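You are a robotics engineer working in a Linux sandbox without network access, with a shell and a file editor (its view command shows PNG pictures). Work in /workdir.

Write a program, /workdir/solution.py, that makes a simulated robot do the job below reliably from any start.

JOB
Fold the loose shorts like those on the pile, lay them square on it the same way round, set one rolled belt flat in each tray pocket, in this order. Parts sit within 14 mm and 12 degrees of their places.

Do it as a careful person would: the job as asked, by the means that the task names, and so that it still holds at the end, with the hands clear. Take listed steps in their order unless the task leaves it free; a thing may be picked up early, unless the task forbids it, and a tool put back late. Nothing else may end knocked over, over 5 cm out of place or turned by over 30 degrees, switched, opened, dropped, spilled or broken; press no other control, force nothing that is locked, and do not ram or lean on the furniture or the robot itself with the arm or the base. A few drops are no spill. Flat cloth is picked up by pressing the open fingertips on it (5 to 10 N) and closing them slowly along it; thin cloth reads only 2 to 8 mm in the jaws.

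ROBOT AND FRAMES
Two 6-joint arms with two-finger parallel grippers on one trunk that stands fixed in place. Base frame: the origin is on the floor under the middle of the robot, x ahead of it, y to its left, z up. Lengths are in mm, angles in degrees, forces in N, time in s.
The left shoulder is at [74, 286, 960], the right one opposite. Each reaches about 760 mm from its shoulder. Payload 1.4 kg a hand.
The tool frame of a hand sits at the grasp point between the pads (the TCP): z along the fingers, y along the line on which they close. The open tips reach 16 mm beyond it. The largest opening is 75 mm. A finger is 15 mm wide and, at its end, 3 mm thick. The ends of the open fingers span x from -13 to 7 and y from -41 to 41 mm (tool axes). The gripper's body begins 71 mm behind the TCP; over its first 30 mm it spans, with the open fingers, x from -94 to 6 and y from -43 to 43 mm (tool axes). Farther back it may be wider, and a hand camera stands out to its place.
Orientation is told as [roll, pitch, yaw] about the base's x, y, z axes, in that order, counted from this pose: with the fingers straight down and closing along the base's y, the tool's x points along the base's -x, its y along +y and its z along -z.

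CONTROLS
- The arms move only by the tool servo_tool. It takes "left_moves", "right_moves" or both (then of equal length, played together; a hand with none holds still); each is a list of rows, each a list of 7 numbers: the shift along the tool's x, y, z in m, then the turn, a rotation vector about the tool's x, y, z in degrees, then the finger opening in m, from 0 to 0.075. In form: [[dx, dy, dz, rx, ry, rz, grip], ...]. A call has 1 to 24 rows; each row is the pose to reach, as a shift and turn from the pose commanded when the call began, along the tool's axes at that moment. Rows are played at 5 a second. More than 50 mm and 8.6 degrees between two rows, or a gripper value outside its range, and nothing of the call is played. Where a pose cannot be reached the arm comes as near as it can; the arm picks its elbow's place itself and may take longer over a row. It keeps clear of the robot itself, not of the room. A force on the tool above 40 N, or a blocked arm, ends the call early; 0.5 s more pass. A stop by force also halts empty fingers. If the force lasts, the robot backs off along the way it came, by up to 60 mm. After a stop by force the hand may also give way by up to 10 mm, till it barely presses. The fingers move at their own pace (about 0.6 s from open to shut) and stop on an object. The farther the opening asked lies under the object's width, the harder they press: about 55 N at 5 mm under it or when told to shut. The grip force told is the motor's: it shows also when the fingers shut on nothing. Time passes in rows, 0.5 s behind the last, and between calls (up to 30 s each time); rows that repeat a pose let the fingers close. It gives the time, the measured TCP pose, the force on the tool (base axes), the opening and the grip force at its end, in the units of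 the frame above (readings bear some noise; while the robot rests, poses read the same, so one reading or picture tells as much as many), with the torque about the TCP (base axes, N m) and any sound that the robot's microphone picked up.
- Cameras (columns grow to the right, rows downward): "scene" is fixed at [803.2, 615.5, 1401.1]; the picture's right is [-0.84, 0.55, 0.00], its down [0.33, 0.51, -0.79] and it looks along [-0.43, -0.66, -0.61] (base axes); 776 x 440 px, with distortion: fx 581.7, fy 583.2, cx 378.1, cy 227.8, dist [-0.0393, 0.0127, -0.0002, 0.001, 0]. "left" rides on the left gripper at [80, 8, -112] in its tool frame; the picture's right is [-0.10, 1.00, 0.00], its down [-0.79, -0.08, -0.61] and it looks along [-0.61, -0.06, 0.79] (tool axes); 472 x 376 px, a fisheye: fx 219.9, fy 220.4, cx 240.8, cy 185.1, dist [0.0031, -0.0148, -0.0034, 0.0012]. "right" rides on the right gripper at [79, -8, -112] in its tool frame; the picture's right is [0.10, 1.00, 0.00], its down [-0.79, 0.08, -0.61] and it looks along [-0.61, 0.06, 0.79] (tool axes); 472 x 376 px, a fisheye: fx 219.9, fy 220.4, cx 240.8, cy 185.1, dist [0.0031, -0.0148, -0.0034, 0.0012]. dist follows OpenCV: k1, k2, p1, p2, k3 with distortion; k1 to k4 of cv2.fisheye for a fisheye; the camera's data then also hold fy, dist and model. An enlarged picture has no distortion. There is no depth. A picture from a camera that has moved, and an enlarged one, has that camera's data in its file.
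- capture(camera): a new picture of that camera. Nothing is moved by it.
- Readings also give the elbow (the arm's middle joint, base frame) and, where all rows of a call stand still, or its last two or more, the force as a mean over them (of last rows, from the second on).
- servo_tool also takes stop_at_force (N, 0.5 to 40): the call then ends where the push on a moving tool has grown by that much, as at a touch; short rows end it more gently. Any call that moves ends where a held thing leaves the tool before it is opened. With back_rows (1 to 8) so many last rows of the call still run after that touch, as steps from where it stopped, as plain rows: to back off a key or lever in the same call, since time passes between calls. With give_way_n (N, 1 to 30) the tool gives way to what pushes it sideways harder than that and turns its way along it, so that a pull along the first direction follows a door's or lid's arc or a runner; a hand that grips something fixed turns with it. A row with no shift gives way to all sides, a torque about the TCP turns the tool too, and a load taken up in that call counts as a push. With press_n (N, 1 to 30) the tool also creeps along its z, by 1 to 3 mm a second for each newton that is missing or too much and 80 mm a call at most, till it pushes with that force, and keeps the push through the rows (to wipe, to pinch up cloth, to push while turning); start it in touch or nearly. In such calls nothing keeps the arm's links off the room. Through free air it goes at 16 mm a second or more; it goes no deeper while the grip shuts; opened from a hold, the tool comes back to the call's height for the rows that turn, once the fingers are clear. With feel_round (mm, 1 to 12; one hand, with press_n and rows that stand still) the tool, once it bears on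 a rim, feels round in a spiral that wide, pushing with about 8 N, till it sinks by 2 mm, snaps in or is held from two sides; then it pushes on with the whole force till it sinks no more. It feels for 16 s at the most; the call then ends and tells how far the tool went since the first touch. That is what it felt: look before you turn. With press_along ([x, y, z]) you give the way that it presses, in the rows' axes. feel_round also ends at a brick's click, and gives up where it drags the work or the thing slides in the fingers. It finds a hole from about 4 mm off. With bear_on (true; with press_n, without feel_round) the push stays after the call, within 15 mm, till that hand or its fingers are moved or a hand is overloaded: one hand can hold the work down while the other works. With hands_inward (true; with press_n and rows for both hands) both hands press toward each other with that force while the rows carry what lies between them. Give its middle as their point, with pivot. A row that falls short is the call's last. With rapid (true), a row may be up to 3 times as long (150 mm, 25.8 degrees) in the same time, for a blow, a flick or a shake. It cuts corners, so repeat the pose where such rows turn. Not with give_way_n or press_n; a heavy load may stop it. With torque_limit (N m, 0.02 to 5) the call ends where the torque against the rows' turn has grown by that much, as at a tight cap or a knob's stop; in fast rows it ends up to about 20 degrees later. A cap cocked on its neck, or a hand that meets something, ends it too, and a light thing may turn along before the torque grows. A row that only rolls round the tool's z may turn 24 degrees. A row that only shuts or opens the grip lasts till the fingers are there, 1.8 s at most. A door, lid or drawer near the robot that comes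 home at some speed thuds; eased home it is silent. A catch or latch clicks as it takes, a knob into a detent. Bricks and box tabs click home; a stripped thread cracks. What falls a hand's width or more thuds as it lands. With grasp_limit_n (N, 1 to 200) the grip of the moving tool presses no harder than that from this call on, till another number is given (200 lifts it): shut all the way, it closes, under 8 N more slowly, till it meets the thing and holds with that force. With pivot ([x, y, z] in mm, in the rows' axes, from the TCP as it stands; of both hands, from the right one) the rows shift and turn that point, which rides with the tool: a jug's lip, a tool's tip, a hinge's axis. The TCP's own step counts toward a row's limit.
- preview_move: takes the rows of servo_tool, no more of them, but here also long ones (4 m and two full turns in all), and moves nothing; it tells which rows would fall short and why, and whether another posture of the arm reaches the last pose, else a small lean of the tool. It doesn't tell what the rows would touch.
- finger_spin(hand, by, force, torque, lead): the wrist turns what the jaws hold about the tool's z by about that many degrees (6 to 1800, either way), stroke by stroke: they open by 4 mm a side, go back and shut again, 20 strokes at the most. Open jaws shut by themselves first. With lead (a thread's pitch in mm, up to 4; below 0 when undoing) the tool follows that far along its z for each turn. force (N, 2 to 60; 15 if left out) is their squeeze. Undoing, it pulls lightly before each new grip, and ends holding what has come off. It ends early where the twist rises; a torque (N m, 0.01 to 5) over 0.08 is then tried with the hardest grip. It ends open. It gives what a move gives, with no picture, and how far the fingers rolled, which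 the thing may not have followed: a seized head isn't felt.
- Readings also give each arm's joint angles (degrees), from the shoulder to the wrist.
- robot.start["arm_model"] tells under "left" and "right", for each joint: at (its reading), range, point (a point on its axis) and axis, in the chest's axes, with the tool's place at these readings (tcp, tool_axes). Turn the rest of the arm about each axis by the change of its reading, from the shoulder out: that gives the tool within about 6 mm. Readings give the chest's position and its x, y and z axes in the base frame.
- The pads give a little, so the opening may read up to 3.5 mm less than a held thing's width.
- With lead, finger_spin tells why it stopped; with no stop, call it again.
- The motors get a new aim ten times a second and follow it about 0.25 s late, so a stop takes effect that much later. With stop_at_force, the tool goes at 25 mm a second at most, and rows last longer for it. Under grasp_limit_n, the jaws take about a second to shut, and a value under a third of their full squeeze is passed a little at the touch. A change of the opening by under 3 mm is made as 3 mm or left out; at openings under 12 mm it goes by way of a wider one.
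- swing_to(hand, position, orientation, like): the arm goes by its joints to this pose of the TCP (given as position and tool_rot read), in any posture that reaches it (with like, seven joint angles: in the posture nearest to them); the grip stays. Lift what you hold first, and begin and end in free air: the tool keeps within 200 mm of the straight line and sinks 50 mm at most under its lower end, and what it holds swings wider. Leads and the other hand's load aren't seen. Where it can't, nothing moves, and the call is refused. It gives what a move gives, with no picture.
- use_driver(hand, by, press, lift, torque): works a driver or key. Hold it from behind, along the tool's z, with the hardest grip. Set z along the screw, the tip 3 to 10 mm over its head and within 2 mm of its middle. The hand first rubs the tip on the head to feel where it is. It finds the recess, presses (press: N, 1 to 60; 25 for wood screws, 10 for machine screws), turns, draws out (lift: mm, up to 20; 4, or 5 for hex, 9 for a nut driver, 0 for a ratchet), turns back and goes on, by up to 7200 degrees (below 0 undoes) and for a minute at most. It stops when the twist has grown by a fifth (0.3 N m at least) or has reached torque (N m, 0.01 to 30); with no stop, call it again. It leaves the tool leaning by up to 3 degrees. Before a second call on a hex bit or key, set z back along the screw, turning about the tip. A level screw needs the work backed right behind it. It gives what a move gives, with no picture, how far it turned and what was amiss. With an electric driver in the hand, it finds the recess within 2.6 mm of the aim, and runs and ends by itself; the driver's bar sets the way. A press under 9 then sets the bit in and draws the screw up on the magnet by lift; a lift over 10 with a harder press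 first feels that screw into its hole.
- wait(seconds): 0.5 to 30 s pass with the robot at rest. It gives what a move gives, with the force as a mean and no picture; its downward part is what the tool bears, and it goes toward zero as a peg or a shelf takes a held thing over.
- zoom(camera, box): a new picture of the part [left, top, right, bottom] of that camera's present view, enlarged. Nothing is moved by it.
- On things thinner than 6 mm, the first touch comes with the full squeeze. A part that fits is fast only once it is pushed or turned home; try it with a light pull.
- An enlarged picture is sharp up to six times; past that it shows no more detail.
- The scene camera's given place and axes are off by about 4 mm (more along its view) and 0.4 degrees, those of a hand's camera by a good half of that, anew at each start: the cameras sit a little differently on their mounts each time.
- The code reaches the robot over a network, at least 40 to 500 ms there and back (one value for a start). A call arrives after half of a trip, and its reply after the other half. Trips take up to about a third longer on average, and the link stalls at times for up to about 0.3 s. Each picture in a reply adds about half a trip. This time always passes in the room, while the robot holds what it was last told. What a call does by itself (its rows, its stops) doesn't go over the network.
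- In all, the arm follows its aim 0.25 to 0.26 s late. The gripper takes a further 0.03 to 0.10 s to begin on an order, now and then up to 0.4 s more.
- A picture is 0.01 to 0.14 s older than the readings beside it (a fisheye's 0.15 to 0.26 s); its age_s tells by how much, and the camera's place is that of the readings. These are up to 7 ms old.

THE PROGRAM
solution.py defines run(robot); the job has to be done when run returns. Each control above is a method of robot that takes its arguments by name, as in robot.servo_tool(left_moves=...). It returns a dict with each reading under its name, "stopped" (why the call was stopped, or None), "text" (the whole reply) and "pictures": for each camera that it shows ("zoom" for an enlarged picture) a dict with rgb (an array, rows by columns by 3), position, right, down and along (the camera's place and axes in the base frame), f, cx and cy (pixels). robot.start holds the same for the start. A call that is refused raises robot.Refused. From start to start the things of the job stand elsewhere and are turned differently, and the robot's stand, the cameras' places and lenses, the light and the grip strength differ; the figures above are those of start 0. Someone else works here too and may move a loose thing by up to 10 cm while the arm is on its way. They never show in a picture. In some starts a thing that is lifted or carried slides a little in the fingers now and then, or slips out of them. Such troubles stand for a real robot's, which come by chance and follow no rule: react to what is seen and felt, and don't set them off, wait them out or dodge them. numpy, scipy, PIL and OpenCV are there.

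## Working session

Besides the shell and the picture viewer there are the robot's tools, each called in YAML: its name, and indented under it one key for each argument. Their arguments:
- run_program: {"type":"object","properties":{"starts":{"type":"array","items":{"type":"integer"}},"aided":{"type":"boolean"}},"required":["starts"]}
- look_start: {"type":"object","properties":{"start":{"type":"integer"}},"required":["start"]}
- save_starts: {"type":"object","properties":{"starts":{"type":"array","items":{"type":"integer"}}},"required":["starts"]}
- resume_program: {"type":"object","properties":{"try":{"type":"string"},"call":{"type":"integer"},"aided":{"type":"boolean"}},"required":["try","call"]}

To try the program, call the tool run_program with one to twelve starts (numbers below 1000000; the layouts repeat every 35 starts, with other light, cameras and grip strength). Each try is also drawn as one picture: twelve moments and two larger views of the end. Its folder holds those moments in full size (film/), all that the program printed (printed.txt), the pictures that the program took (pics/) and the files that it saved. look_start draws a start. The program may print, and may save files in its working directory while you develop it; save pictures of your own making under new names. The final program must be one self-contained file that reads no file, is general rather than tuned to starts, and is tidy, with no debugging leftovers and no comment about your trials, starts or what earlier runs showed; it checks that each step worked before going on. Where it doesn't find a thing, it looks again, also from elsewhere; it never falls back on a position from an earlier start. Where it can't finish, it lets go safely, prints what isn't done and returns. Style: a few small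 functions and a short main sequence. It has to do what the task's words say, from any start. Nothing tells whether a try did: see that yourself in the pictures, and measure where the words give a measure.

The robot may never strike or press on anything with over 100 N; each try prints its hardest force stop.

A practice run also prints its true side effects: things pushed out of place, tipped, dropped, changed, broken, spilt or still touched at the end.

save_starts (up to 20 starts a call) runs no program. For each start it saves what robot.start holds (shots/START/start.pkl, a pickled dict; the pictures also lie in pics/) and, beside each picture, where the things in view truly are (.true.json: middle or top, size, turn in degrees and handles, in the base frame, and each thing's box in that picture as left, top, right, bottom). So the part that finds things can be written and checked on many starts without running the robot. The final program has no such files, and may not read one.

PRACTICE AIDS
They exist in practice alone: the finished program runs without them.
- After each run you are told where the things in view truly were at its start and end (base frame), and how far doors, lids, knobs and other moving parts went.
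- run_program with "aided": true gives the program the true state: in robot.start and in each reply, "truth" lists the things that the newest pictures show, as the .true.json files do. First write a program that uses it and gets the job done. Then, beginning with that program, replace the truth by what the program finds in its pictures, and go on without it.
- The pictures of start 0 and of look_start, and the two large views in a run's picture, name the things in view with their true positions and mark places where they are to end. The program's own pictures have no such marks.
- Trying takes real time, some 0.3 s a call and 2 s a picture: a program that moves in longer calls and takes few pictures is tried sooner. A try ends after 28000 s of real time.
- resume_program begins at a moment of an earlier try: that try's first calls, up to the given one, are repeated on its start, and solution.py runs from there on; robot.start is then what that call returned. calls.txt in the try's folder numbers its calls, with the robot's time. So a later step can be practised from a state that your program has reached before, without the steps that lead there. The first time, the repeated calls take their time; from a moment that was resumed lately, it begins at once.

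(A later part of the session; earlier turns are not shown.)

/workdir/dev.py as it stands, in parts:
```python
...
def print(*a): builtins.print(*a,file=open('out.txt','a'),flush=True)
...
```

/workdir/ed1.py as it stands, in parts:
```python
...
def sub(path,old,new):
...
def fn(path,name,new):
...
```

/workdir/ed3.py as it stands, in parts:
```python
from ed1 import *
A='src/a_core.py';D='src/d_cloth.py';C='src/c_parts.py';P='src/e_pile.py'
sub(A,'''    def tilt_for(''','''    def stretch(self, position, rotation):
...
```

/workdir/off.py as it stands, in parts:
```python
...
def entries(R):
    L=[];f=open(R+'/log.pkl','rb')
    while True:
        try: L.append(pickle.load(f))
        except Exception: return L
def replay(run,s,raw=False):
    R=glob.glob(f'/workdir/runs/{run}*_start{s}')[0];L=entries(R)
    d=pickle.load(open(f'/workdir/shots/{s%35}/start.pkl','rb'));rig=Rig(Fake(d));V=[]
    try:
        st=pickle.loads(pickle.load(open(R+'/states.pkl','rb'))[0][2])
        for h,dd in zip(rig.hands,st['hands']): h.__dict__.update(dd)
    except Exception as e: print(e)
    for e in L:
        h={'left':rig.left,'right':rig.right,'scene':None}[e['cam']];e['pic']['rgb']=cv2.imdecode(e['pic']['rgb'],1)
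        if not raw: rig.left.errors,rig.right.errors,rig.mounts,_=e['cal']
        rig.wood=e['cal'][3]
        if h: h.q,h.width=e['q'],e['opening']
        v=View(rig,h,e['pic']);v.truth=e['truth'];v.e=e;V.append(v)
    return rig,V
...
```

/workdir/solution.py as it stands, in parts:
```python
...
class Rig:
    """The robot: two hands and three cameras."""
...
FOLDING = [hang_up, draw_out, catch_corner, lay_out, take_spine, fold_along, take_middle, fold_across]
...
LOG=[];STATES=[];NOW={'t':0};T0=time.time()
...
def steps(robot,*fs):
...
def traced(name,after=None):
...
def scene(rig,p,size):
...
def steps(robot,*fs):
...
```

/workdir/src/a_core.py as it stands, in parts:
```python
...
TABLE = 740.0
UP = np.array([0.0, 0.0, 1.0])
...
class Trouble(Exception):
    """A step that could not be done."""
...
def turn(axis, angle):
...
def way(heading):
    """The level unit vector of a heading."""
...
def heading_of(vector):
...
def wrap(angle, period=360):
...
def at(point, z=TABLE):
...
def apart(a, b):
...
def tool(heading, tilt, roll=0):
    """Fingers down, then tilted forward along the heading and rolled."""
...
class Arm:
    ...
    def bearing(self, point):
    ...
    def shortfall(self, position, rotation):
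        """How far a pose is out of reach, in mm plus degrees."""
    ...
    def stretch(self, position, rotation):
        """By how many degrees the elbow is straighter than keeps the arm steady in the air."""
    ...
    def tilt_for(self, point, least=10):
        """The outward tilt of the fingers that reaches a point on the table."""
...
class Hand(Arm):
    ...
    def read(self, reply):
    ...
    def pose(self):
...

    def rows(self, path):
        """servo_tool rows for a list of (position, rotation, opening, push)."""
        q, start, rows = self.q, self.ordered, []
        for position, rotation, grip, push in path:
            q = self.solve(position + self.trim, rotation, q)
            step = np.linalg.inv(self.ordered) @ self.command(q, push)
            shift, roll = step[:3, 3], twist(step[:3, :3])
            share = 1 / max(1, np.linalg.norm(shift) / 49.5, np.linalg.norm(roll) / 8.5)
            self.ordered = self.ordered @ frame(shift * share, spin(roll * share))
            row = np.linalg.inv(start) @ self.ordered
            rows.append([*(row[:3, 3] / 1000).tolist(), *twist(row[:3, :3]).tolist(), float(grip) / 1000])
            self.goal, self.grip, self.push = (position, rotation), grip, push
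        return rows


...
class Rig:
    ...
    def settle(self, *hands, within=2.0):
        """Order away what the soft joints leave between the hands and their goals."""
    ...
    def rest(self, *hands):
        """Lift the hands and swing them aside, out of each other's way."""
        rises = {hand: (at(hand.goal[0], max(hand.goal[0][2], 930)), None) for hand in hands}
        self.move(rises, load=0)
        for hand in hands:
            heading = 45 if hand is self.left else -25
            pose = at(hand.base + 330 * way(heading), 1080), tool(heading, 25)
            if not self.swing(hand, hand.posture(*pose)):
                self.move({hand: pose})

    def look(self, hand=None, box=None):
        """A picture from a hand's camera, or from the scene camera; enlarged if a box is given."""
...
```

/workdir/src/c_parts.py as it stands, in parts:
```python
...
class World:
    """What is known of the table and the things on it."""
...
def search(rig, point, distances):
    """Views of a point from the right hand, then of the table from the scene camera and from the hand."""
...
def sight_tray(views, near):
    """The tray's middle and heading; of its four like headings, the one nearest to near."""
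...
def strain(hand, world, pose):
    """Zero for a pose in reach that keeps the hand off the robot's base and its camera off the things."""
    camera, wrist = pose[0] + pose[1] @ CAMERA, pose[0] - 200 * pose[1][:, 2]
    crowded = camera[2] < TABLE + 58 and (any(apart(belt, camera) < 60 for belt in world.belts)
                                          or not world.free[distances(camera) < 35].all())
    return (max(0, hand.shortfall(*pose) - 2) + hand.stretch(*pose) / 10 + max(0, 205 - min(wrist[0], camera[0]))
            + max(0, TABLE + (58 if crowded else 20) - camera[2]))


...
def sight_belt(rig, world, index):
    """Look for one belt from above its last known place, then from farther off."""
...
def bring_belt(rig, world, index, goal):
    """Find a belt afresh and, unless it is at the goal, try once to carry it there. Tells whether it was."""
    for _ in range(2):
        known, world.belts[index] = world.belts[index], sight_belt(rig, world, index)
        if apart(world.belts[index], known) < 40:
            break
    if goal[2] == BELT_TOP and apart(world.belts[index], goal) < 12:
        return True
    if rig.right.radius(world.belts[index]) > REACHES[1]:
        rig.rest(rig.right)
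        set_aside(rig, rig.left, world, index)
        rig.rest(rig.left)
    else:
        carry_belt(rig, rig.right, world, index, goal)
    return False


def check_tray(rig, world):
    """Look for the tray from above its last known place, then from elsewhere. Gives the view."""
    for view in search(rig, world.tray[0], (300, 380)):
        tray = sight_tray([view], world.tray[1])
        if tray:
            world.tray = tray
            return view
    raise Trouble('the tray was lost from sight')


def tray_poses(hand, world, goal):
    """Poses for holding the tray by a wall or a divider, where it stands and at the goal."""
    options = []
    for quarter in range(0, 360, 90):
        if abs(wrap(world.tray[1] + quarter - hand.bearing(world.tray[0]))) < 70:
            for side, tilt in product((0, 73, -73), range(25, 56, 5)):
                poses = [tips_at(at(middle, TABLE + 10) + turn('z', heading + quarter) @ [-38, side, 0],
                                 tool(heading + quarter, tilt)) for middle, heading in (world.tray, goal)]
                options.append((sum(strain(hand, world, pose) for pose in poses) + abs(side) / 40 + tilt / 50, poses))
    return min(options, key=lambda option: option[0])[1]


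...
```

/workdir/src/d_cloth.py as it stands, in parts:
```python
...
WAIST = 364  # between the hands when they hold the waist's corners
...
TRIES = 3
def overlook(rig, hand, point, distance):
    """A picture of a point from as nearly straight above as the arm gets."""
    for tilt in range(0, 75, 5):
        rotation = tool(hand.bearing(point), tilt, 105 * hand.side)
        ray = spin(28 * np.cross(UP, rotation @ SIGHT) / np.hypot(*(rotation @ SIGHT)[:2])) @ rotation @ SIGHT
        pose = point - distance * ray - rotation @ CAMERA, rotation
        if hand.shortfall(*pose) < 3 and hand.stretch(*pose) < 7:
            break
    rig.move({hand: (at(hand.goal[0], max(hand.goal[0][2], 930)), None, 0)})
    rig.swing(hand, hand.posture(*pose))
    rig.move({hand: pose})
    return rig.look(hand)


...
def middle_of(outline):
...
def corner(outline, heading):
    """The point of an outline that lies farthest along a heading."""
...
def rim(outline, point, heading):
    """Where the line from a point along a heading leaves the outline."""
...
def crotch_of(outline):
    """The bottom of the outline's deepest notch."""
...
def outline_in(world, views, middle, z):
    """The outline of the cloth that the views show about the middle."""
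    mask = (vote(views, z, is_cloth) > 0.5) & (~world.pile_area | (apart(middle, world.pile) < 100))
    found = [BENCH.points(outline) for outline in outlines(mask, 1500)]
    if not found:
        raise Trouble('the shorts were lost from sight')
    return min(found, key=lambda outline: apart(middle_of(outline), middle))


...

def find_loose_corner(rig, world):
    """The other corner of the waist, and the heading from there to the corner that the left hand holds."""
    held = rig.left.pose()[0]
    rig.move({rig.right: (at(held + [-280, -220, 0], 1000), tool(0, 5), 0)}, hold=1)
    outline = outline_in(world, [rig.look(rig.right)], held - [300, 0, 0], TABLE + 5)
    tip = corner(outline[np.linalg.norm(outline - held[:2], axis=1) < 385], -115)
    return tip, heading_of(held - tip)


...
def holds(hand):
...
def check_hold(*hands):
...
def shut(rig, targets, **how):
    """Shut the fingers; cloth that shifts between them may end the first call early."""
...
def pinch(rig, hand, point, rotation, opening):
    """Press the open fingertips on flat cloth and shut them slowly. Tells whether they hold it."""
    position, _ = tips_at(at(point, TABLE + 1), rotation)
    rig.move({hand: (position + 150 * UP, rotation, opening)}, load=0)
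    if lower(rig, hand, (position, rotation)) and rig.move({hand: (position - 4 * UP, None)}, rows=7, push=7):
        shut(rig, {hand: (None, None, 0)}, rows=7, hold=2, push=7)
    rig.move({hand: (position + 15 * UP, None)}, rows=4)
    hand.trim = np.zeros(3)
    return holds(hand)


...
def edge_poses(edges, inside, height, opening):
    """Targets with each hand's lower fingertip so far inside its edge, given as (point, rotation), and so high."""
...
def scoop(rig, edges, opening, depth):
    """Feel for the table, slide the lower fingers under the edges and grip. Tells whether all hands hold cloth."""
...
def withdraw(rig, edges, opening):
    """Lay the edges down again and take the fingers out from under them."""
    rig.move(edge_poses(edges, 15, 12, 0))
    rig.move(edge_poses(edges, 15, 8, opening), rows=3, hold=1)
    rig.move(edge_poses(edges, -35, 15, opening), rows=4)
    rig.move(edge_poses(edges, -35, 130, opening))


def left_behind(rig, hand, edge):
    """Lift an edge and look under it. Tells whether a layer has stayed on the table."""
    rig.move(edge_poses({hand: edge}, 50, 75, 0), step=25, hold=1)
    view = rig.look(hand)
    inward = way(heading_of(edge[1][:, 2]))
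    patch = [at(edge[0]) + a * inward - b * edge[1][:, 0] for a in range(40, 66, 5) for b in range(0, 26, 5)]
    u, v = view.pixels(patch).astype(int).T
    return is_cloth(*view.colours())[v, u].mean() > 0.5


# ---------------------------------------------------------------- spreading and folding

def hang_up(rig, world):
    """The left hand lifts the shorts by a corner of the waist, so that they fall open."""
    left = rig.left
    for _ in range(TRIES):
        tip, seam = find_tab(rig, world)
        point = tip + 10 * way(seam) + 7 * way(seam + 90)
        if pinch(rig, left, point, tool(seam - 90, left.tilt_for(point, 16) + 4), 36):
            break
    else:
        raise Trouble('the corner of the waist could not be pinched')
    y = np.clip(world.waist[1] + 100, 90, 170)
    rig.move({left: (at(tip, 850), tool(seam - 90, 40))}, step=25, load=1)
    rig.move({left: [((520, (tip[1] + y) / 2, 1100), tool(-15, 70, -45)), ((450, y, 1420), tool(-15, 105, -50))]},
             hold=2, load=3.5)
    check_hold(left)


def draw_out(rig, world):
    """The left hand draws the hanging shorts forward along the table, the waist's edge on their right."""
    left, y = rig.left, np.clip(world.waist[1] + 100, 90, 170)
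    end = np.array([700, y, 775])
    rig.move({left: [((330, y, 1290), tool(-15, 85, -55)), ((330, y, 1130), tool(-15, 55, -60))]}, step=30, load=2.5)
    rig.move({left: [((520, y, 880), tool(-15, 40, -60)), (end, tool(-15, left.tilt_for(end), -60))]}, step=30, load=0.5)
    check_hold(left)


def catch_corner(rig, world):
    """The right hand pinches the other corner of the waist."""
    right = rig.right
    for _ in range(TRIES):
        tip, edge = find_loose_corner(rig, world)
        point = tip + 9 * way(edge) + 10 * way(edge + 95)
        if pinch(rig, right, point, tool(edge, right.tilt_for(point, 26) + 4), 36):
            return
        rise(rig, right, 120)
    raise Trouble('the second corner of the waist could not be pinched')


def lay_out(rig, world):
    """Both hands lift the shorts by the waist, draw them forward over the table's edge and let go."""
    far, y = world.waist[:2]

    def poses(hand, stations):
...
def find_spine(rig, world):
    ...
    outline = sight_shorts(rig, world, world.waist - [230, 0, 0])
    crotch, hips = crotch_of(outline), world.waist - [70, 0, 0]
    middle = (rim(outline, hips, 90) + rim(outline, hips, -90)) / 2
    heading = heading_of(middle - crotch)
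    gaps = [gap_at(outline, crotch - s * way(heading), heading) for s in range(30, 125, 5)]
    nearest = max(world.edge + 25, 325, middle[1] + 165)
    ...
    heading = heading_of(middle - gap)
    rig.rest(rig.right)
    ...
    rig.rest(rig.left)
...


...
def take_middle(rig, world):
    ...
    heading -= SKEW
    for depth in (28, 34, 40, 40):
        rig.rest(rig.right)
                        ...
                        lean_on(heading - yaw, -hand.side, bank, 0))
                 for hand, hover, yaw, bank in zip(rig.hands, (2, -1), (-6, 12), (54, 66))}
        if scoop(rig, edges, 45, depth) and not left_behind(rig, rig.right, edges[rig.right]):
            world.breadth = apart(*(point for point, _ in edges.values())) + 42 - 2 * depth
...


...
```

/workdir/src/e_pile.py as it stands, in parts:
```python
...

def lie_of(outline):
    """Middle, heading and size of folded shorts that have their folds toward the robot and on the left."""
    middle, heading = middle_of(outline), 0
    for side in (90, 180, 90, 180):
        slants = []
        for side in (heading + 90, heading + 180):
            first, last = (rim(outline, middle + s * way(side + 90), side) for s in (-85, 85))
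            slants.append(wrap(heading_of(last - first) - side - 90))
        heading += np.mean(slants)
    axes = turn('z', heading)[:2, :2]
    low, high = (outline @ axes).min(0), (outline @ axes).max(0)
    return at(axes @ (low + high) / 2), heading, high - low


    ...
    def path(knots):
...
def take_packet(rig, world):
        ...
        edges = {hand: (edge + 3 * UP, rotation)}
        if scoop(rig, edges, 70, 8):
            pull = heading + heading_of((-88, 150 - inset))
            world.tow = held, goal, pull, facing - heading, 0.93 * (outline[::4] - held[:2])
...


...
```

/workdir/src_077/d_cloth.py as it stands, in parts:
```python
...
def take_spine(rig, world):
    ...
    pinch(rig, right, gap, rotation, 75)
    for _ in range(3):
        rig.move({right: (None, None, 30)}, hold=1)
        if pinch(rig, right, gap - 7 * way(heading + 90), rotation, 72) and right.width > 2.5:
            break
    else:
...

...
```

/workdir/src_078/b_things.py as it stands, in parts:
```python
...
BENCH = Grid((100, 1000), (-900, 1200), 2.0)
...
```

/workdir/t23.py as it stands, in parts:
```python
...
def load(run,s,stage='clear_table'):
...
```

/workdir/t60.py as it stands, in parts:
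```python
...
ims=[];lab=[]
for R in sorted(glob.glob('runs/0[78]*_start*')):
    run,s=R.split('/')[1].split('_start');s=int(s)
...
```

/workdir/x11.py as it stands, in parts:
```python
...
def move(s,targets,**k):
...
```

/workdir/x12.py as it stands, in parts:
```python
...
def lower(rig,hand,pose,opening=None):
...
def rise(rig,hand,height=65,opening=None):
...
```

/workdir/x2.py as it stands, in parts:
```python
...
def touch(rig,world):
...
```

```bash
cd /workdir; for r in 085 086 088; do for d in runs/${r}_start*; do echo "$d $(grep -h RESULT $d/out.txt | cut -c1-230)"; grep -h lie_of $d/out.txt | cut -c1-90 | tr '\n' ' '; echo; done; done; python3 ev.py 086 40,12,27,31; cat ev.py
```

```text
runs/085_start0 RESULT centre [-14, 12, 19] corners [[-128, 149, 24], [-133, -125, 22], [116, -125, 7], [103, 145, 16]] own [[116, -125, 7], [59, -170, 3], [104, -33, 46], [99, -25, 25]] neck [101, 136, 21] 810.0 0.31 [501.0, 573.0, 764.0] -95.0
466 lie_of (..) -> ([501.9 578.4 740. ] -5.5 [272.2 299.6]) 476 lie_of (..) -> ([499.9  78.1 740. ] -0.3 [261.3 300.5]) 518 lie_of (..) -> ([501.9 578.4 740. ] -5.5 [272.2 299.6]) 539 lie_of (..) -> ([497.6 567.7 740. ] -5.4 [269.4 318.7]) 
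runs/085_start14 RESULT centre [-5, 36, 21] corners [[92, 186, -1], [-144, 127, 15], [-87, -118, 28], [128, -82, 7]] own [[126, -70, 12], [104, -117, 11], [135, 29, 36], [95, 6, 15]] neck [92, 186, -1] 813.0 0.29 [412.0, 927.0, 764.0] -82.0
487 lie_of (..) -> ([412.2 939.1 740. ] 6.4 [277.9 317.2]) 497 lie_of (..) -> ([497. 135. 740.] 0.0 [266. 278.]) 544 lie_of (..) -> ([412.2 939.1 740. ] 6.4 [277.9 317.2]) 561 lie_of (..) -> ([408.5 954.1 740. ] 13.6 [313.5 339.2]) 
runs/085_start18 RESULT centre [-9, 8, 19] corners [[119, 143, 14], [-122, 146, 25], [-102, -151, 11], [67, -170, 3]] own [[91, -131, 12], [67, -170, 3], [122, -43, 37], [100, -25, 13]] neck [119, 143, 14] 809.0 0.3 [411.0, 791.0, 764.0] -67.0
465 lie_of (..) -> ([411.3 796.7 740. ] 22.8 [274.4 301.8]) 475 lie_of (..) -> ([501.  122.2 740. ] -2.3 [260.7 304. ]) 519 lie_of (..) -> ([411.3 796.7 740. ] 22.8 [274.4 301.8]) 540 lie_of (..) -> ([410.3 784.2 740. ] 23.1 [264.6 318.8]) 
runs/085_start2 RESULT centre [-11, 2, 19] corners [[140, 120, 16], [-123, 138, 28], [-124, -150, 12], [76, -149, 11]] own [[81, -137, 18], [43, -164, 17], [126, -64, 41], [107, -48, 13]] neck [140, 120, 16] 811.0 0.3 [389.0, 666.0, 764.0] -84.0
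506 lie_of (..) -> ([391.1 670.7 740. ] 5.0 [277.8 302.1]) 517 lie_of (..) -> ([488. 127. 740.] 0.0 [272. 294.]) 557 lie_of (..) -> ([391.1 670.7 740. ] 5.0 [277.8 302.1]) 575 lie_of (..) -> ([388.3 661.  740. ] 4.7 [276.4 319.4]) 
runs/085_start4 

runs/085_start5 RESULT centre [-11, 16, 19] corners [[-133, 134, 30], [-178, -135, 9], [7, -209, 1], [110, 134, 16]] own [[117, -99, -8], [9, -204, -12], [59, -95, 30], [139, 36, 23]] neck [100, 73, 35] 811.0 0.35 [532.0, 429.0, 764.0] -92.0
460 lie_of (..) -> ([530.2 434.2 740. ] -2.4 [269.5 297.7]) 472 lie_of (..) -> ([522.3 -17.7 740. ] 3.5 [298.  351.3]) 518 lie_of (..) -> ([530.2 434.2 740. ] -2.4 [269.5 297.7]) 540 lie_of (..) -> ([516.8 413.9 740. ] -5.3 [298.8 348.6]) 
runs/086_start12 RESULT centre [-11, 25, 20] corners [[114, 151, 16], [-131, 148, 35], [-123, -109, 14], [115, -109, 3]] own [[115, -109, 3], [71, -135, 21], [110, -22, 42], [88, -4, 12]] neck [113, 143, 20] 813.0 0.3 [555.0, 661.0, 764.0] -88.0
398 lie_of (..) -> ([551.3 667.3 740. ] 1.7 [273.  301.2]) 406 lie_of (..) -> ([492.2 136.9 740. ] 3.0 [264.2 288.4]) 450 lie_of (..) -> ([551.3 667.3 740. ] 1.7 [273.  301.2]) 469 lie_of (..) -> ([549.3 671.  740. ] 4.0 [269.9 298.1]) 
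runs/086_start27 RESULT centre [-15, 8, 22] corners [[-112, 148, 23], [-149, -111, 19], [64, -154, 10], [138, 107, 19]] own [[68, -148, 21], [35, -168, 21], [100, -57, 54], [78, -42, 13]] neck [138, 107, 19] 818.0 0.3 [487.0, 839.0, 764.0] -92.0
503 lie_of (..) -> ([489.6 843.6 740. ] -3.3 [268.9 304. ]) 512 lie_of (..) -> ([482.7 145.2 740. ] 3.0 [261.1 297.9]) 560 lie_of (..) -> ([489.6 843.6 740. ] -3.3 [268.9 304. ]) 576 lie_of (..) -> ([478.6 832.2 740. ] -6.5 [273.  324.1]) 
runs/086_start31 RESULT centre [-21, 20, 19] corners [[-123, 158, 25], [-158, -116, 12], [81, -142, 4], [128, 130, 12]] own [[84, -130, 11], [6, -162, 10], [114, -26, 46], [90, -40, 17]] neck [128, 130, 12] 810.0 0.32 [490.0, 774.0, 764.0] -100.0
487 lie_of (..) -> ([486.5 776.8 740. ] -10.5 [269.1 301.8]) 497 lie_of (..) -> ([490.7 133.4 740. ] 1.0 [273.6 298.1]) 549 lie_of (..) -> ([486.5 776.8 740. ] -10.5 [269.1 301.8]) 566 lie_of (..) -> ([477.4 773.8 740. ] -16.1 [278.6 313.4]) 
runs/086_start39 

runs/086_start40 RESULT centre [-18, 17, 19] corners [[-126, 154, 35], [-142, -103, 12], [55, -163, 17], [127, 137, 14]] own [[58, -150, 22], [52, -146, 9], [103, -19, 53], [119, -38, 26]] neck [127, 127, 18] 817.0 0.3 [531.0, 429.0, 764.0] -92.0
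420 lie_of (..) -> ([528.2 432.9 740. ] -2.7 [268.6 298.3]) 430 lie_of (..) -> ([498.3 -35.2 740. ] 0.3 [267.1 290. ]) 479 lie_of (..) -> ([528.2 432.9 740. ] -2.7 [268.6 298.3]) 501 lie_of (..) -> ([521.8 428.5 740. ] -3.3 [269.9 307.2]) 
runs/086_start49 RESULT centre [16, 24, 24] corners [[134, 120, 26], [-116, 133, 26], [-97, -139, 15], [141, -48, -1]] own [[169, 9, -18], [0, -163, 9], [89, -98, 29], [153, 31, 14]] neck [134, 69, 49] 821.0 0.27 [412.0, 926.0, 764.0] -81.0
475 lie_of (..) -> ([410.5 938.1 740. ] 6.7 [276.3 315.2]) 485 lie_of (..) -> ([496.8 178.8 740. ] 13.6 [317.5 355.3]) 546 lie_of (..) -> ([410.5 938.1 740. ] 6.7 [276.3 315.2]) 562 lie_of (..) -> ([422.3 929.6 740. ] 6.4 [305.7 319.3]) 
runs/088_start36 

runs/088_start38 

runs/088_start41 

runs/088_start56 RESULT centre [-6, 16, 20] corners [[115, 132, 18], [-124, 138, 28], [-124, -112, 17], [120, -124, 0]] own [[125, -117, 12], [94, -133, -3], [97, -31, 61], [76, -27, 16]] neck [115, 132, 18] 825.0 0.28 [511.0, 585.0, 764.0] -80.0
502 lie_of (..) -> ([507.5 592.7 740. ] 9.1 [275.  300.9]) 510 lie_of (..) -> ([476.9  87.5 740. ] 2.3 [253.4 271.2]) 556 lie_of (..) -> ([507.5 592.7 740. ] 9.1 [275.  300.9]) 570 lie_of (..) -> ([506.9 593.8 740. ] 9.9 [267.1 292.5]) 
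runs/088_start69 RESULT centre [1, 23, 21] corners [[148, 140, 9], [-116, 142, 20], [-109, -96, 20], [95, -123, 27]] own [[97, -110, 30], [88, -110, 20], [137, -33, 38], [141, -45, 26]] neck [149, 130, 9] 822.0 0.28 [449.0, 880.0, 764.0] -89.0
561 lie_of (..) -> ([446.6 881.2 740. ] 0.3 [264.5 298.9]) 572 lie_of (..) -> ([487.1 144.3 740. ] 7.8 [277.8 273.6]) 625 lie_of (..) -> ([446.6 881.2 740. ] 0.3 [264.5 298.9]) 643 lie_of (..) -> ([453. 884. 740.] 0.0 [286. 292.]) 
runs/088_start74 RESULT centre [-15, 4, 19] corners [[130, 123, 18], [-127, 132, 21], [-142, -127, 14], [63, -167, -7]] own [[70, -157, -2], [25, -174, 10], [111, -44, 46], [114, -47, 26]] neck [130, 123, 18] 816.0 0.31 [494.0, 837.0, 764.0] -84.0
480 lie_of (..) -> ([494.5 842.8 740. ] 4.7 [271.4 305.4]) 489 lie_of (..) -> ([494.4 143.7 740. ] 2.1 [275.6 293.9]) 531 lie_of (..) -> ([494.5 842.8 740. ] 4.7 [271.4 305.4]) 546 lie_of (..) -> ([490.4 826.7 740. ] 2.7 [281.6 328.9]) 
# ev.py run starts: ortho views of the packet before the tow, and on the pile
from ov import *
ims=[];lab=[]
for s in map(int,sys.argv[2].split(',')):
    rig,V=replay(sys.argv[1],s);O=[v for v in V if 'folded_outline' in v.e['tag']]
    for k,z in ((0,768),(2,754),(len(O)-2,782))[:len(O)//2]:
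        vs=O[k:k+2];T=[t for v in (vs if k==2 else O[:2]) for t in v.truth or [] if ('own_corners' in t if k==2 else t['name'].startswith('folded') and t['centre'][2]>760)]
        c=np.array(T[0]['centre']) if T else vs[0].eye;ims.append(ortho(vs,(c[0]-200,c[0]+200,c[1]-210,c[1]+210),1.25,z,50,c[:2],k>0));lab.append(f'{s} {k}')
    while len(ims)%3: ims.append(ims[-1]*0);lab.append('')
mont(ims,'v/a.png',6,.85,lab)
```

View /workdir/v/a.png

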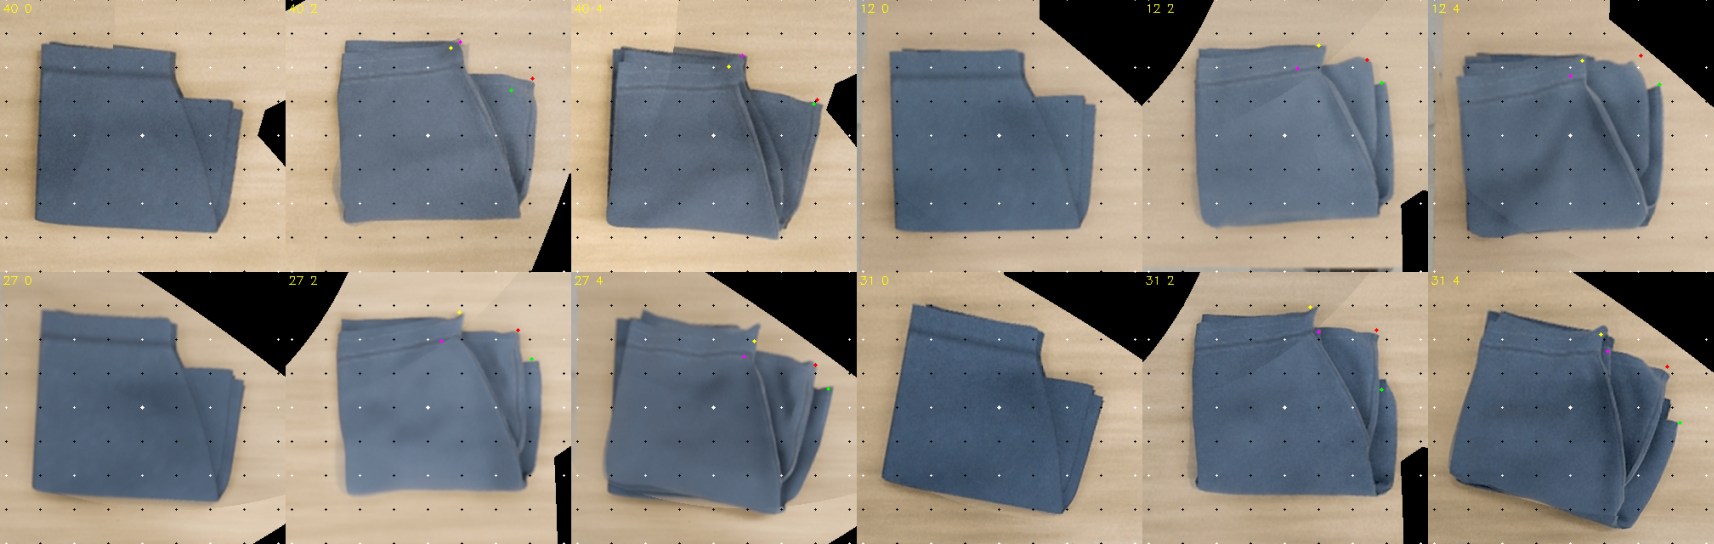

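```bash
cd /workdir; cp -r src src_088; cat ed1.py; cat > e20.py <<'E'
from ed1 import *
sub('a_core','''        """Lift the hands and swing them aside, out of each other's way."""
        rises = {hand: (at(hand.goal[0], max(hand.goal[0][2], 930)), None) for hand in hands}
        self.move(rises, load=0)
''','''        """Lift the hands and swing them aside, out of each other's way."""
        self.move({hand: (hand.lifted(), None) for hand in hands}, load=0)
''')
sub('a_core','''    def rows(self, path):''','''    def lifted(self):
        """A place above the things on the table, drawn in if the elbow would be too straight there."""
        position = at(self.goal[0], max(self.goal[0][2], 930))
        return position - min(3 * self.stretch(position, self.goal[1]), 60) * way(self.bearing(position))

    def rows(self, path):''')
sub('d_cloth','''    rig.move({hand: (at(hand.goal[0], max(hand.goal[0][2], 930)), None, 0)})''','''    rig.move({hand: (hand.lifted(), None, 0)})''')
sub('c_parts','''    return (max(0, hand.shortfall(*pose) - 2) + hand.stretch(*pose) / 10 + max(0, 205 - min(wrist[0], camera[0]))
            + max(0, TABLE + (58 if crowded else 20) - camera[2]))''','''    return (max(0, hand.shortfall(*pose) - 2) + hand.stretch(pose[0] + 65 * UP, pose[1]) / 10
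            + max(0, 205 - min(wrist[0], camera[0])) + max(0, TABLE + (58 if crowded else 20) - camera[2]))''')
fn('c_parts','lower','''def lower(rig, hand, pose, opening=None, fully=True):
    """Come down on a pose from straight above; fully, also by what the joints' friction holds back."""
    position, rotation = pose
    if not rig.move({hand: [(position + 65 * UP, rotation, opening), (position + 24 * UP, None)]}, hold=1):
        return False
    rig.settle(hand, within=1.5)
    arrived = rig.move({hand: pose}, rows=3, hold=1)
    above = hand.pose()[0][2] - position[2]
    if arrived and fully and above > 3:
        hand.trim[2] -= min(above, 10)
        return rig.move({hand: pose}, rows=2, hold=1)
    return arrived
''')
sub('d_cloth','if lower(rig, hand, (position, rotation)) and','if lower(rig, hand, (position, rotation), fully=False) and')
sub('c_parts','''    for _ in range(2):
        known, world.belts[index] = world.belts[index], sight_belt(rig, world, index)
        if apart(world.belts[index], known) < 40:
            break''','''    for _ in range(3):
        known, world.belts[index] = world.belts[index], sight_belt(rig, world, index)
        if apart(world.belts[index], known) < 12:
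            break''')
fn('c_parts','check_tray','''def check_tray(rig, world):
    """Look for the tray till it is seen where it was last known. Gives that view."""
    for _ in range(4):
        for view in search(rig, world.tray[0], (300, 380)):
            tray = sight_tray([view], world.tray[1])
            if tray:
                known, world.tray = world.tray, tray
                if apart(known[0], tray[0]) < 12:
                    return view
                break
        else:
            break
    raise Trouble('the tray was lost from sight')
''')
sub('c_parts','at(middle, TABLE + 10) + turn','at(middle, TABLE + 9) + turn')
fn('d_cloth','find_loose_corner','''def find_loose_corner(rig, world):
    """The other corner of the waist, or None if it doesn't lie free."""
    held = rig.left.pose()[0]
    rig.move({rig.right: (at(held + [-280, -220, 0], 1000), tool(0, 5), 0)}, hold=1)
    outline = outline_in(world, [rig.look(rig.right)], held - [300, 0, 0], TABLE + 5)
    tip = corner(outline[np.linalg.norm(outline - held[:2], axis=1) < WAIST + 10], -110)
    return tip if WAIST - 60 < apart(tip, held) < WAIST + 5 else None
''')
fn('d_cloth','scoop','''def scoop(rig, edges, opening, depth, feeler=None):
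    """Slide the lower fingers under the edges and grip. The feeler first finds the table's height by touch."""
    def poses(inside, height, width=opening):
        return edge_poses(edges, inside, height, width)

    if not (rig.move(poses(-22, 90), load=0) and rig.move(poses(-22, 25), hold=1)):
        return
    rig.settle(*edges)
    rig.move(poses(-22, 0), rows=5, hold=1)
    if feeler:
        rig.move({feeler: poses(-22, -3)[feeler]}, rows=2, hold=1, push=3)
        feeler.trim[2] += np.clip(feeler.pose()[0][2] - feeler.goal[0][2] - 4, -4, 3)
        rig.move(poses(-22, 0), rows=2)
    for height in (0, 3, 6):  # a fingertip that sticks on the table comes free higher up
        slid = rig.move(poses(depth, height), rows=3 if height else 8, hold=1)
        if slid and all(apart(hand.goal[0], hand.pose()[0]) < 12 for hand in edges):
            break
    shut(rig, poses(depth, 2.5, 0), rows=4, hold=2)
    rig.move(poses(depth - 10, 19, 0), rows=3)
    for hand in edges:
        hand.trim = np.zeros(3)
''')
s=open('src/d_cloth.py').read();i=s.index('def left_behind');j=s.index('# ---------------------------------------------------------------- spreading');open('src/d_cloth.py','w').write(s[:i]+s[j:])
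fn('d_cloth','holds','''def holds(hand, least=1):
    return least < hand.width < 20
''')
sub('d_cloth','''    rig.move(edge_poses(edges, 15, 12, 0))
    rig.move(edge_poses(edges, 15, 8, opening), rows=3, hold=1)''','''    rig.move(edge_poses(edges, 8, 12, 0), rows=3)
    rig.move(edge_poses(edges, 8, 8, opening), rows=3, hold=1)''')
sub('d_cloth','''    for depth in (28, 34, 40, 40):''','''    for depth, thickness in ((28, 3.3), (32, 3.3), (36, 2.4), (40, 2.4)):''')
sub('d_cloth','zip(rig.hands, (2, -1)','zip(rig.hands, (1, -1)')
sub('d_cloth','''        if scoop(rig, edges, 45, depth) and not left_behind(rig, rig.right, edges[rig.right]):''','''        scoop(rig, edges, 45, depth, feeler=rig.right)
        if holds(rig.left, 2.4) and holds(rig.right, thickness):''')
sub('e_pile','''        if scoop(rig, edges, 70, 8):''','''        scoop(rig, edges, 70, 8)
        if holds(hand, 2.4):''')
sub('d_cloth','''    y = np.clip(world.waist[1] + 100, 90, 170)
    rig.move({left: (at(tip, 850), tool(seam - 90, 40))}, step=25, load=1)
    rig.move({left: [((520, (tip[1] + y) / 2, 1100), tool(-15, 70, -45)), ((450, y, 1420), tool(-15, 105, -50))]},
             hold=2, load=3.5)
    check_hold(left)
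''','''    rig.move({left: (at(tip, 850), tool(seam - 90, 40))}, step=25, load=1)
''')
sub('d_cloth','''def hang_up(rig, world):
    """The left hand lifts the shorts by a corner of the waist, so that they fall open."""''','''def take_corner(rig, world):
    """The left hand takes the heap by the corner of the waist that shows."""''')
fn('d_cloth','draw_out','''def draw_out(rig, world):
    """The left hand lifts the shorts till they fall open, and draws them along the table, the waist on their right."""
    left, y = rig.left, np.clip(world.waist[1] + 100, 90, 170)
    rig.move({left: [((520, (left.goal[0][1] + y) / 2, 1100), tool(-15, 70, -45)), ((450, y, 1420), tool(-15, 105, -50))]},
             hold=2, load=3.5)
    check_hold(left)
    end = np.array([700, y, 775])
    rig.move({left: [((330, y, 1290), tool(-15, 85, -55)), ((330, y, 1130), tool(-15, 55, -60))]}, step=30, load=2.5)
    rig.move({left: [((520, y, 880), tool(-15, 40, -60)), (end, tool(-15, left.tilt_for(end), -60))]}, step=30, load=0.5)
    check_hold(left)
''')
fn('d_cloth','catch_corner','''def catch_corner(rig, world):
    """The right hand pinches the other corner of the waist; the shorts are drawn out anew if it is covered."""
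    right = rig.right
    for _ in range(TRIES + 2):
        tip = find_loose_corner(rig, world)
        if tip is None:
            rig.rest(right)
            draw_out(rig, world)
            continue
        edge = heading_of(rig.left.pose()[0] - tip)
        point = tip + 9 * way(edge) + 10 * way(edge + 95)
        if pinch(rig, right, point, tool(edge, right.tilt_for(point, 26) + 4), 36):
            return
        rise(rig, right, 120)
    raise Trouble('the second corner of the waist could not be pinched')
''')
sub('d_cloth','''    crotch, hips = crotch_of(outline), world.waist - [70, 0, 0]
''','''    crotch, hips = crotch_of(outline), world.waist - [70, 0, 0]
    if cv2.contourArea(outline.astype(np.float32)) < 180000 or apart(crotch, world.waist - [275, 0, 0]) > 80:
        raise Trouble('the shorts do not lie flat')
''')
sub('f_main','hang_up','take_corner')
fn('e_pile','lie_of','''def lie_of(outline):
    """Middle, heading and size of folded shorts that have their folds toward the robot and on the left."""
    def slant(side):
        first, last = (rim(outline, middle_of(outline) + s * way(side + 90), side) for s in (-85, 85))
        return wrap(heading_of(last - first) - side - 90)

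    heading = 0
    for _ in range(4):
        heading += (slant(heading + 90) + slant(heading + 180)) / 2
    axes = turn('z', heading)[:2, :2]
    low, high = (outline @ axes).min(0), (outline @ axes).max(0)
    return at(axes @ (low + high) / 2), heading, high - low
''')
E
python3 e20.py; cat > t67.py <<'E'
from off import *
for R in sorted(glob.glob('runs/0[78]*_start*')):
    run,s=R.split('/')[1].split('_start');s=int(s)
    if int(run)<75 or not __import__('os').path.exists(R+'/log.pkl'): continue
    rig,V=replay(run,s);w=World();w.pile=at((500,2000));w.pile_area=np.zeros(BENCH.x.shape,bool);out=''
    for v in V:
        if 'find_loose' in v.e['tag']:
            held=v.e['pose']['left'][0];o=outline_in(w,[v],held-[300,0,0],TABLE+5);tip=corner(o[np.linalg.norm(o-held[:2],axis=1)<374],-110)
            c=[t['own_corners'] for t in v.truth or [] if 'own_corners' in t]
            out+=f' d={apart(tip,held):.0f} {(tip-c[0][2])[:2].round() if c else ""}'
    O=[v for v in V if 'sight_shorts<find_spine' in v.e['tag']]
    if O:
        W=pickle.loads(pickle.load(open(R+'/states.pkl','rb'))[-1][2])['world'];w.pile_area=W['pile_area']
        o=outline_in(w,O[:2],W['waist']-[230,0,0],TABLE+4);out+=f" area {cv2.contourArea(o.astype(np.float32)):.0f} crotch {(crotch_of(o)-W['waist'])[:2].round()}"
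    if out: print(run,s,out)
E
python3 t67.py
```

```text
import re
def sub(path,old,new):
    s=open(path).read();assert s.count(old)==1,(path,old,s.count(old));open(path,'w').write(s.replace(old,new))
def fn(path,name,new):
    s=open(path).read();m=re.search(r'^def '+name+r'\(.*?(?=^\S[^\n]*\n(?<!^def '+name+r'\())',s+'\n#\n',re.S|re.M) 
    i=s.index('def '+name+'(');j=re.search(r'\n\n\n(?=\S)|\Z',s[i:]);open(path,'w').write(s[:i]+new.strip('\n')+(s[i+j.start():] or '\n'))
075 14  d=352 [-2.  4.] area 207580 crotch [-261.    6.]
075 18  d=356 [-8.  6.] area 212144 crotch [-253.    0.]
075 30  d=327 [3. 1.] area 217688 crotch [-264.    0.]
075 5  d=346 [-3.  7.] area 212980 crotch [-253.  -10.]
075 9  d=355 [-2.  2.] area 203050 crotch [-255.    6.]
077 13  d=341 [1. 6.] area 216086 crotch [-259.    8.]
077 14  d=341 [0. 4.] area 211694 crotch [-257.   -4.]
077 18  d=340 [1. 4.] area 210722 crotch [-257.    6.]
077 2  d=341 [-3.  5.] area 210742 crotch [-255.    0.]
077 5  d=348 [-4.  5.] area 218996 crotch [-258.   -8.]
077 9  d=356 [-6.  1.] area 208228 crotch [-253.   -2.]
078 0  d=350 [-3.  2.] area 216158 crotch [-259.   -1.]
078 13  d=340 [-1.  7.] area 215998 crotch [-257.    4.]
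078 30  d=331 [2. 3.] area 217036 crotch [-262.    2.]
078 5  d=340 [-3.  6.] area 212430 crotch [-258.   -8.]
078 9  d=345 [2. 3.] area 203556 crotch [-255.    4.]
085 0  d=352 [-6.  4.] area 216588 crotch [-259.   -1.]
085 14  d=349 [-4.  0.] area 215796 crotch [-253.   -2.]
085 18  d=346 [-3.  7.] area 211762 crotch [-253.    8.]
085 2  d=342 [-3.  5.] area 214074 crotch [-257.    2.]
085 4  d=350 [-7.  6.] area 212820 crotch [-257.    0.]
085 5  d=349 [-4.  3.] area 218368 crotch [-250.  -10.]
086 12  d=355 [-8.  2.] area 220304 crotch [-257.    4.]
086 27  d=347 [-2.  2.] area 213572 crotch [-250.    0.]
086 31  d=354 [-4.  1.] area 219718 crotch [-260.   14.]
086 39  d=351 [-4. 10.] d=350 [-1.  9.] area 211794 crotch [-267.   10.]
086 40  d=354 [-12.  -1.] area 213452 crotch [-256.   -6.]
086 49  d=340 [1. 3.] area 208528 crotch [-251.   -8.]
088 36  d=350 [-7.  4.] area 210414 crotch [-259.    0.]
088 38  d=345 [-4.  5.] area 210278 crotch [-259.    8.]
088 41  d=335 [1. 2.] area 127008 crotch [-20. -12.]
088 56  d=357 [-7.  1.] area 215992 crotch [-261.    2.]
088 69  d=321 [-1.  6.] area 213078 crotch [-258.    0.]
088 74  d=353 [-5.  7.] area 214192 crotch [-257.    2.]Traceback (most recent call last):
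  File "/workdir/e20.py", line 2, in <module>
    sub('a_core','''        """Lift the hands and swing them aside, out of each other's way."""
    ~~~^^^^^^^^^^^^^^^^^^^^^^^^^^^^^^^^^^^^^^^^^^^^^^^^^^^^^^^^^^^^^^^^^^^^^^^^^^^^^^^^^^^^^^^^
            rises = {hand: (at(hand.goal[0], max(hand.goal[0][2], 930)), None) for hand in hands}
            ^^^^^^^^^^^^^^^^^^^^^^^^^^^^^^^^^^^^^^^^^^^^^^^^^^^^^^^^^^^^^^^^^^^^^^^^^^^^^^^^^^^^^
    ...<2 lines>...
            self.move({hand: (hand.lifted(), None) for hand in hands}, load=0)
            ^^^^^^^^^^^^^^^^^^^^^^^^^^^^^^^^^^^^^^^^^^^^^^^^^^^^^^^^^^^^^^^^^^
    ''')
    ^^^^
  File "/workdir/ed1.py", line 3, in sub
    s=open(path).read();assert s.count(old)==1,(path,old,s.count(old));open(path,'w').write(s.replace(old,new))
      ~~~~^^^^^^
FileNotFoundError: [Errno 2] No such file or directory: 'a_core'
```

```bash
cd /workdir; sed -i "s/^def sub(path,old,new):/def sub(path,old,new):\n    path=path if '.' in path else f'src\/{path}.py'/; s/^def fn(path,name,new):/def fn(path,name,new):\n    path=path if '.' in path else f'src\/{path}.py'/" ed1.py; sed -i 's/< 180000 or apart(crotch, world.waist - \[275, 0, 0\]) > 80/< 185000 or apart(crotch, world.waist - [257, 0, 0]) > 50/' e20.py; python3 e20.py
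cat > x11.py <<'E'
for n in 'lie_of find_spine raised_belts set_aside'.split(): traced(n)
for n in 'pinch scoop'.split(): traced(n,widths)
REF={}
def shorts_truth(*vs):
    for v in vs:
        for t in v.truth or []:
            if 'own_corners' in t: return t
_move=Rig.move
def move(s,targets,**k):
    r=_move(s,targets,**k);import sys
    if sys._getframe(1).f_code.co_name=='scoop' and (k.get('hold') and k.get('rows')):
        print('     sc',k.get('rows'),*[f"{h.name[0]} e={h.pose()[0]-h.goal[0]} F={np.array(NOW['r'][h.name+'_wrist_force'])} T={h.trim[2]:.1f}" for h in targets])
    return r
Rig.move=move
_turn=sight_turn
def sight_turn(view,pile,shape,held,expected):
    a=_turn(view,pile,shape,held,expected);t=shorts_truth(view)
    if t and 'P' in REF:
        P=np.array(t['own_corners']+[t['neck']])@[1,1j,0];Q=REF['P'];r=((P-P.mean())*(Q-Q.mean()).conj()).sum()
        print('turn expected %.1f seen %.1f rigid %.1f'%(expected,a,np.degrees(np.angle(r))),held)
    else: print('turn expected %.1f seen %.1f'%(expected,a))
    return a
_folded=folded_outline
def folded_outline(rig,world,middle,z):
    o=_folded(rig,world,middle,z);T=[t for e in LOG[-2:] for t in e['truth'] or []];s=[t for t in T if 'own_corners' in t]
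    if s and z<760: REF['P']=np.array(s[0]['own_corners']+[s[0]['neck']])@[1,1j,0]
    return o
_leave=leave_packet
def leave_packet(rig,world):
    try: _leave(rig,world)
    except Trouble as e: print('TROUBLE',e)
    try: scene(rig,world.pile,480)
    except Exception: pass
    T=[t for e in LOG[:-4:-1] for t in e['truth'] or []];s=[t for t in T if 'own_corners' in t];p=[t for t in T if t['name'].startswith('folded') and t['centre'][2]>758]
    if s and p:
        s,p=s[0],p[0];R=turn('z',p['yaw']+90);f=lambda k:((np.array(s[k])-p['centre'])@R).round().astype(int).tolist()
        print('RESULT centre',f('centre'),'corners',f('corners'),'own',f('own_corners'),'neck',f('neck'),s['top_z'],s['lies_open'],p['centre'],p['yaw'])
def run(robot): steps(robot,survey,find_cloth,clear_table,*FOLDING,take_packet,tow,leave_packet,fill_tray)
E
./mk.py x11.py; python3 -m pyflakes solution.py 2>&1 | head; cat t57.py | head -40
```

```text
python3.13: No module named pyflakes
# dry run of the blind moves with a start's calibration: least ordered camera x below z=900, per stage
from off import *
import off
def mock(run,s):
    rig,V=replay(run,s);rig.left.errors,rig.right.errors=V[-1].e['cal'][:2];rec=[]
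    def call(control,**a):
        for h in rig.hands:
            if h.name+'_moves' in a: h.width=4
        return {'stopped':None}
    rig.call=call
    def rows(h,path):
        q=h.q
        for p,r,g,push in path:
            q=h.solve(p,r,q);C=h.command(q,push);P=h.forward(q)[0];rec.append((h.name,(C@[80,8*h.side,-112,1])[:3],np.linalg.norm(P[:3,3]+h.errors[12:]-p)+np.linalg.norm(twist(r@P[:3,:3].T))));h.goal,h.grip,h.push=(p,r),g,push
        h.q=q;return []
    off.Hand.rows=rows
    return rig,rec
def put(h,pose): h.goal=pose;h.q=h.posture(*pose);h.push=h.load=0;h.grip=0
def rep(rec):
    o=[]
    for n in ('left','right'):
        R=[r for r in rec if r[0]==n];low=[r[1] for r in R if r[1][2]<900];o.append((min(low,key=lambda c:c[0]).astype(int).tolist() if low else None,int(max(r[2] for r in R))))
    rec.clear();return o
if __name__=='__main__':
  for run,s in [('086',39),('085',4),('085',14),('085',0)]:
    rig,rec=mock(run,s)
    for y in (0,120,160,200):
        w=World();w.waist=at((690+.075*y,y));w.pile=at((480,y+600));gap=at((max(325,y+180),y+10));top=at((w.waist[0]-10,y+5));w.spine=top,gap
        put(rig.right,leaning(rig.right,at(gap+[12,0,0],762),0,50));put(rig.left,tips_at(top,reaching(rig.left,top,0)))
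        fold_along(rig,w);a=rep(rec)
        put(rig.left,(np.array([465,y+150,770.]),lean_on(17,-1,54,0)));put(rig.right,(np.array([510,y-60,770.]),lean_on(-1,1,66,0)))
        fold_across(rig,w);print(s,y,a,rep(rec))
```

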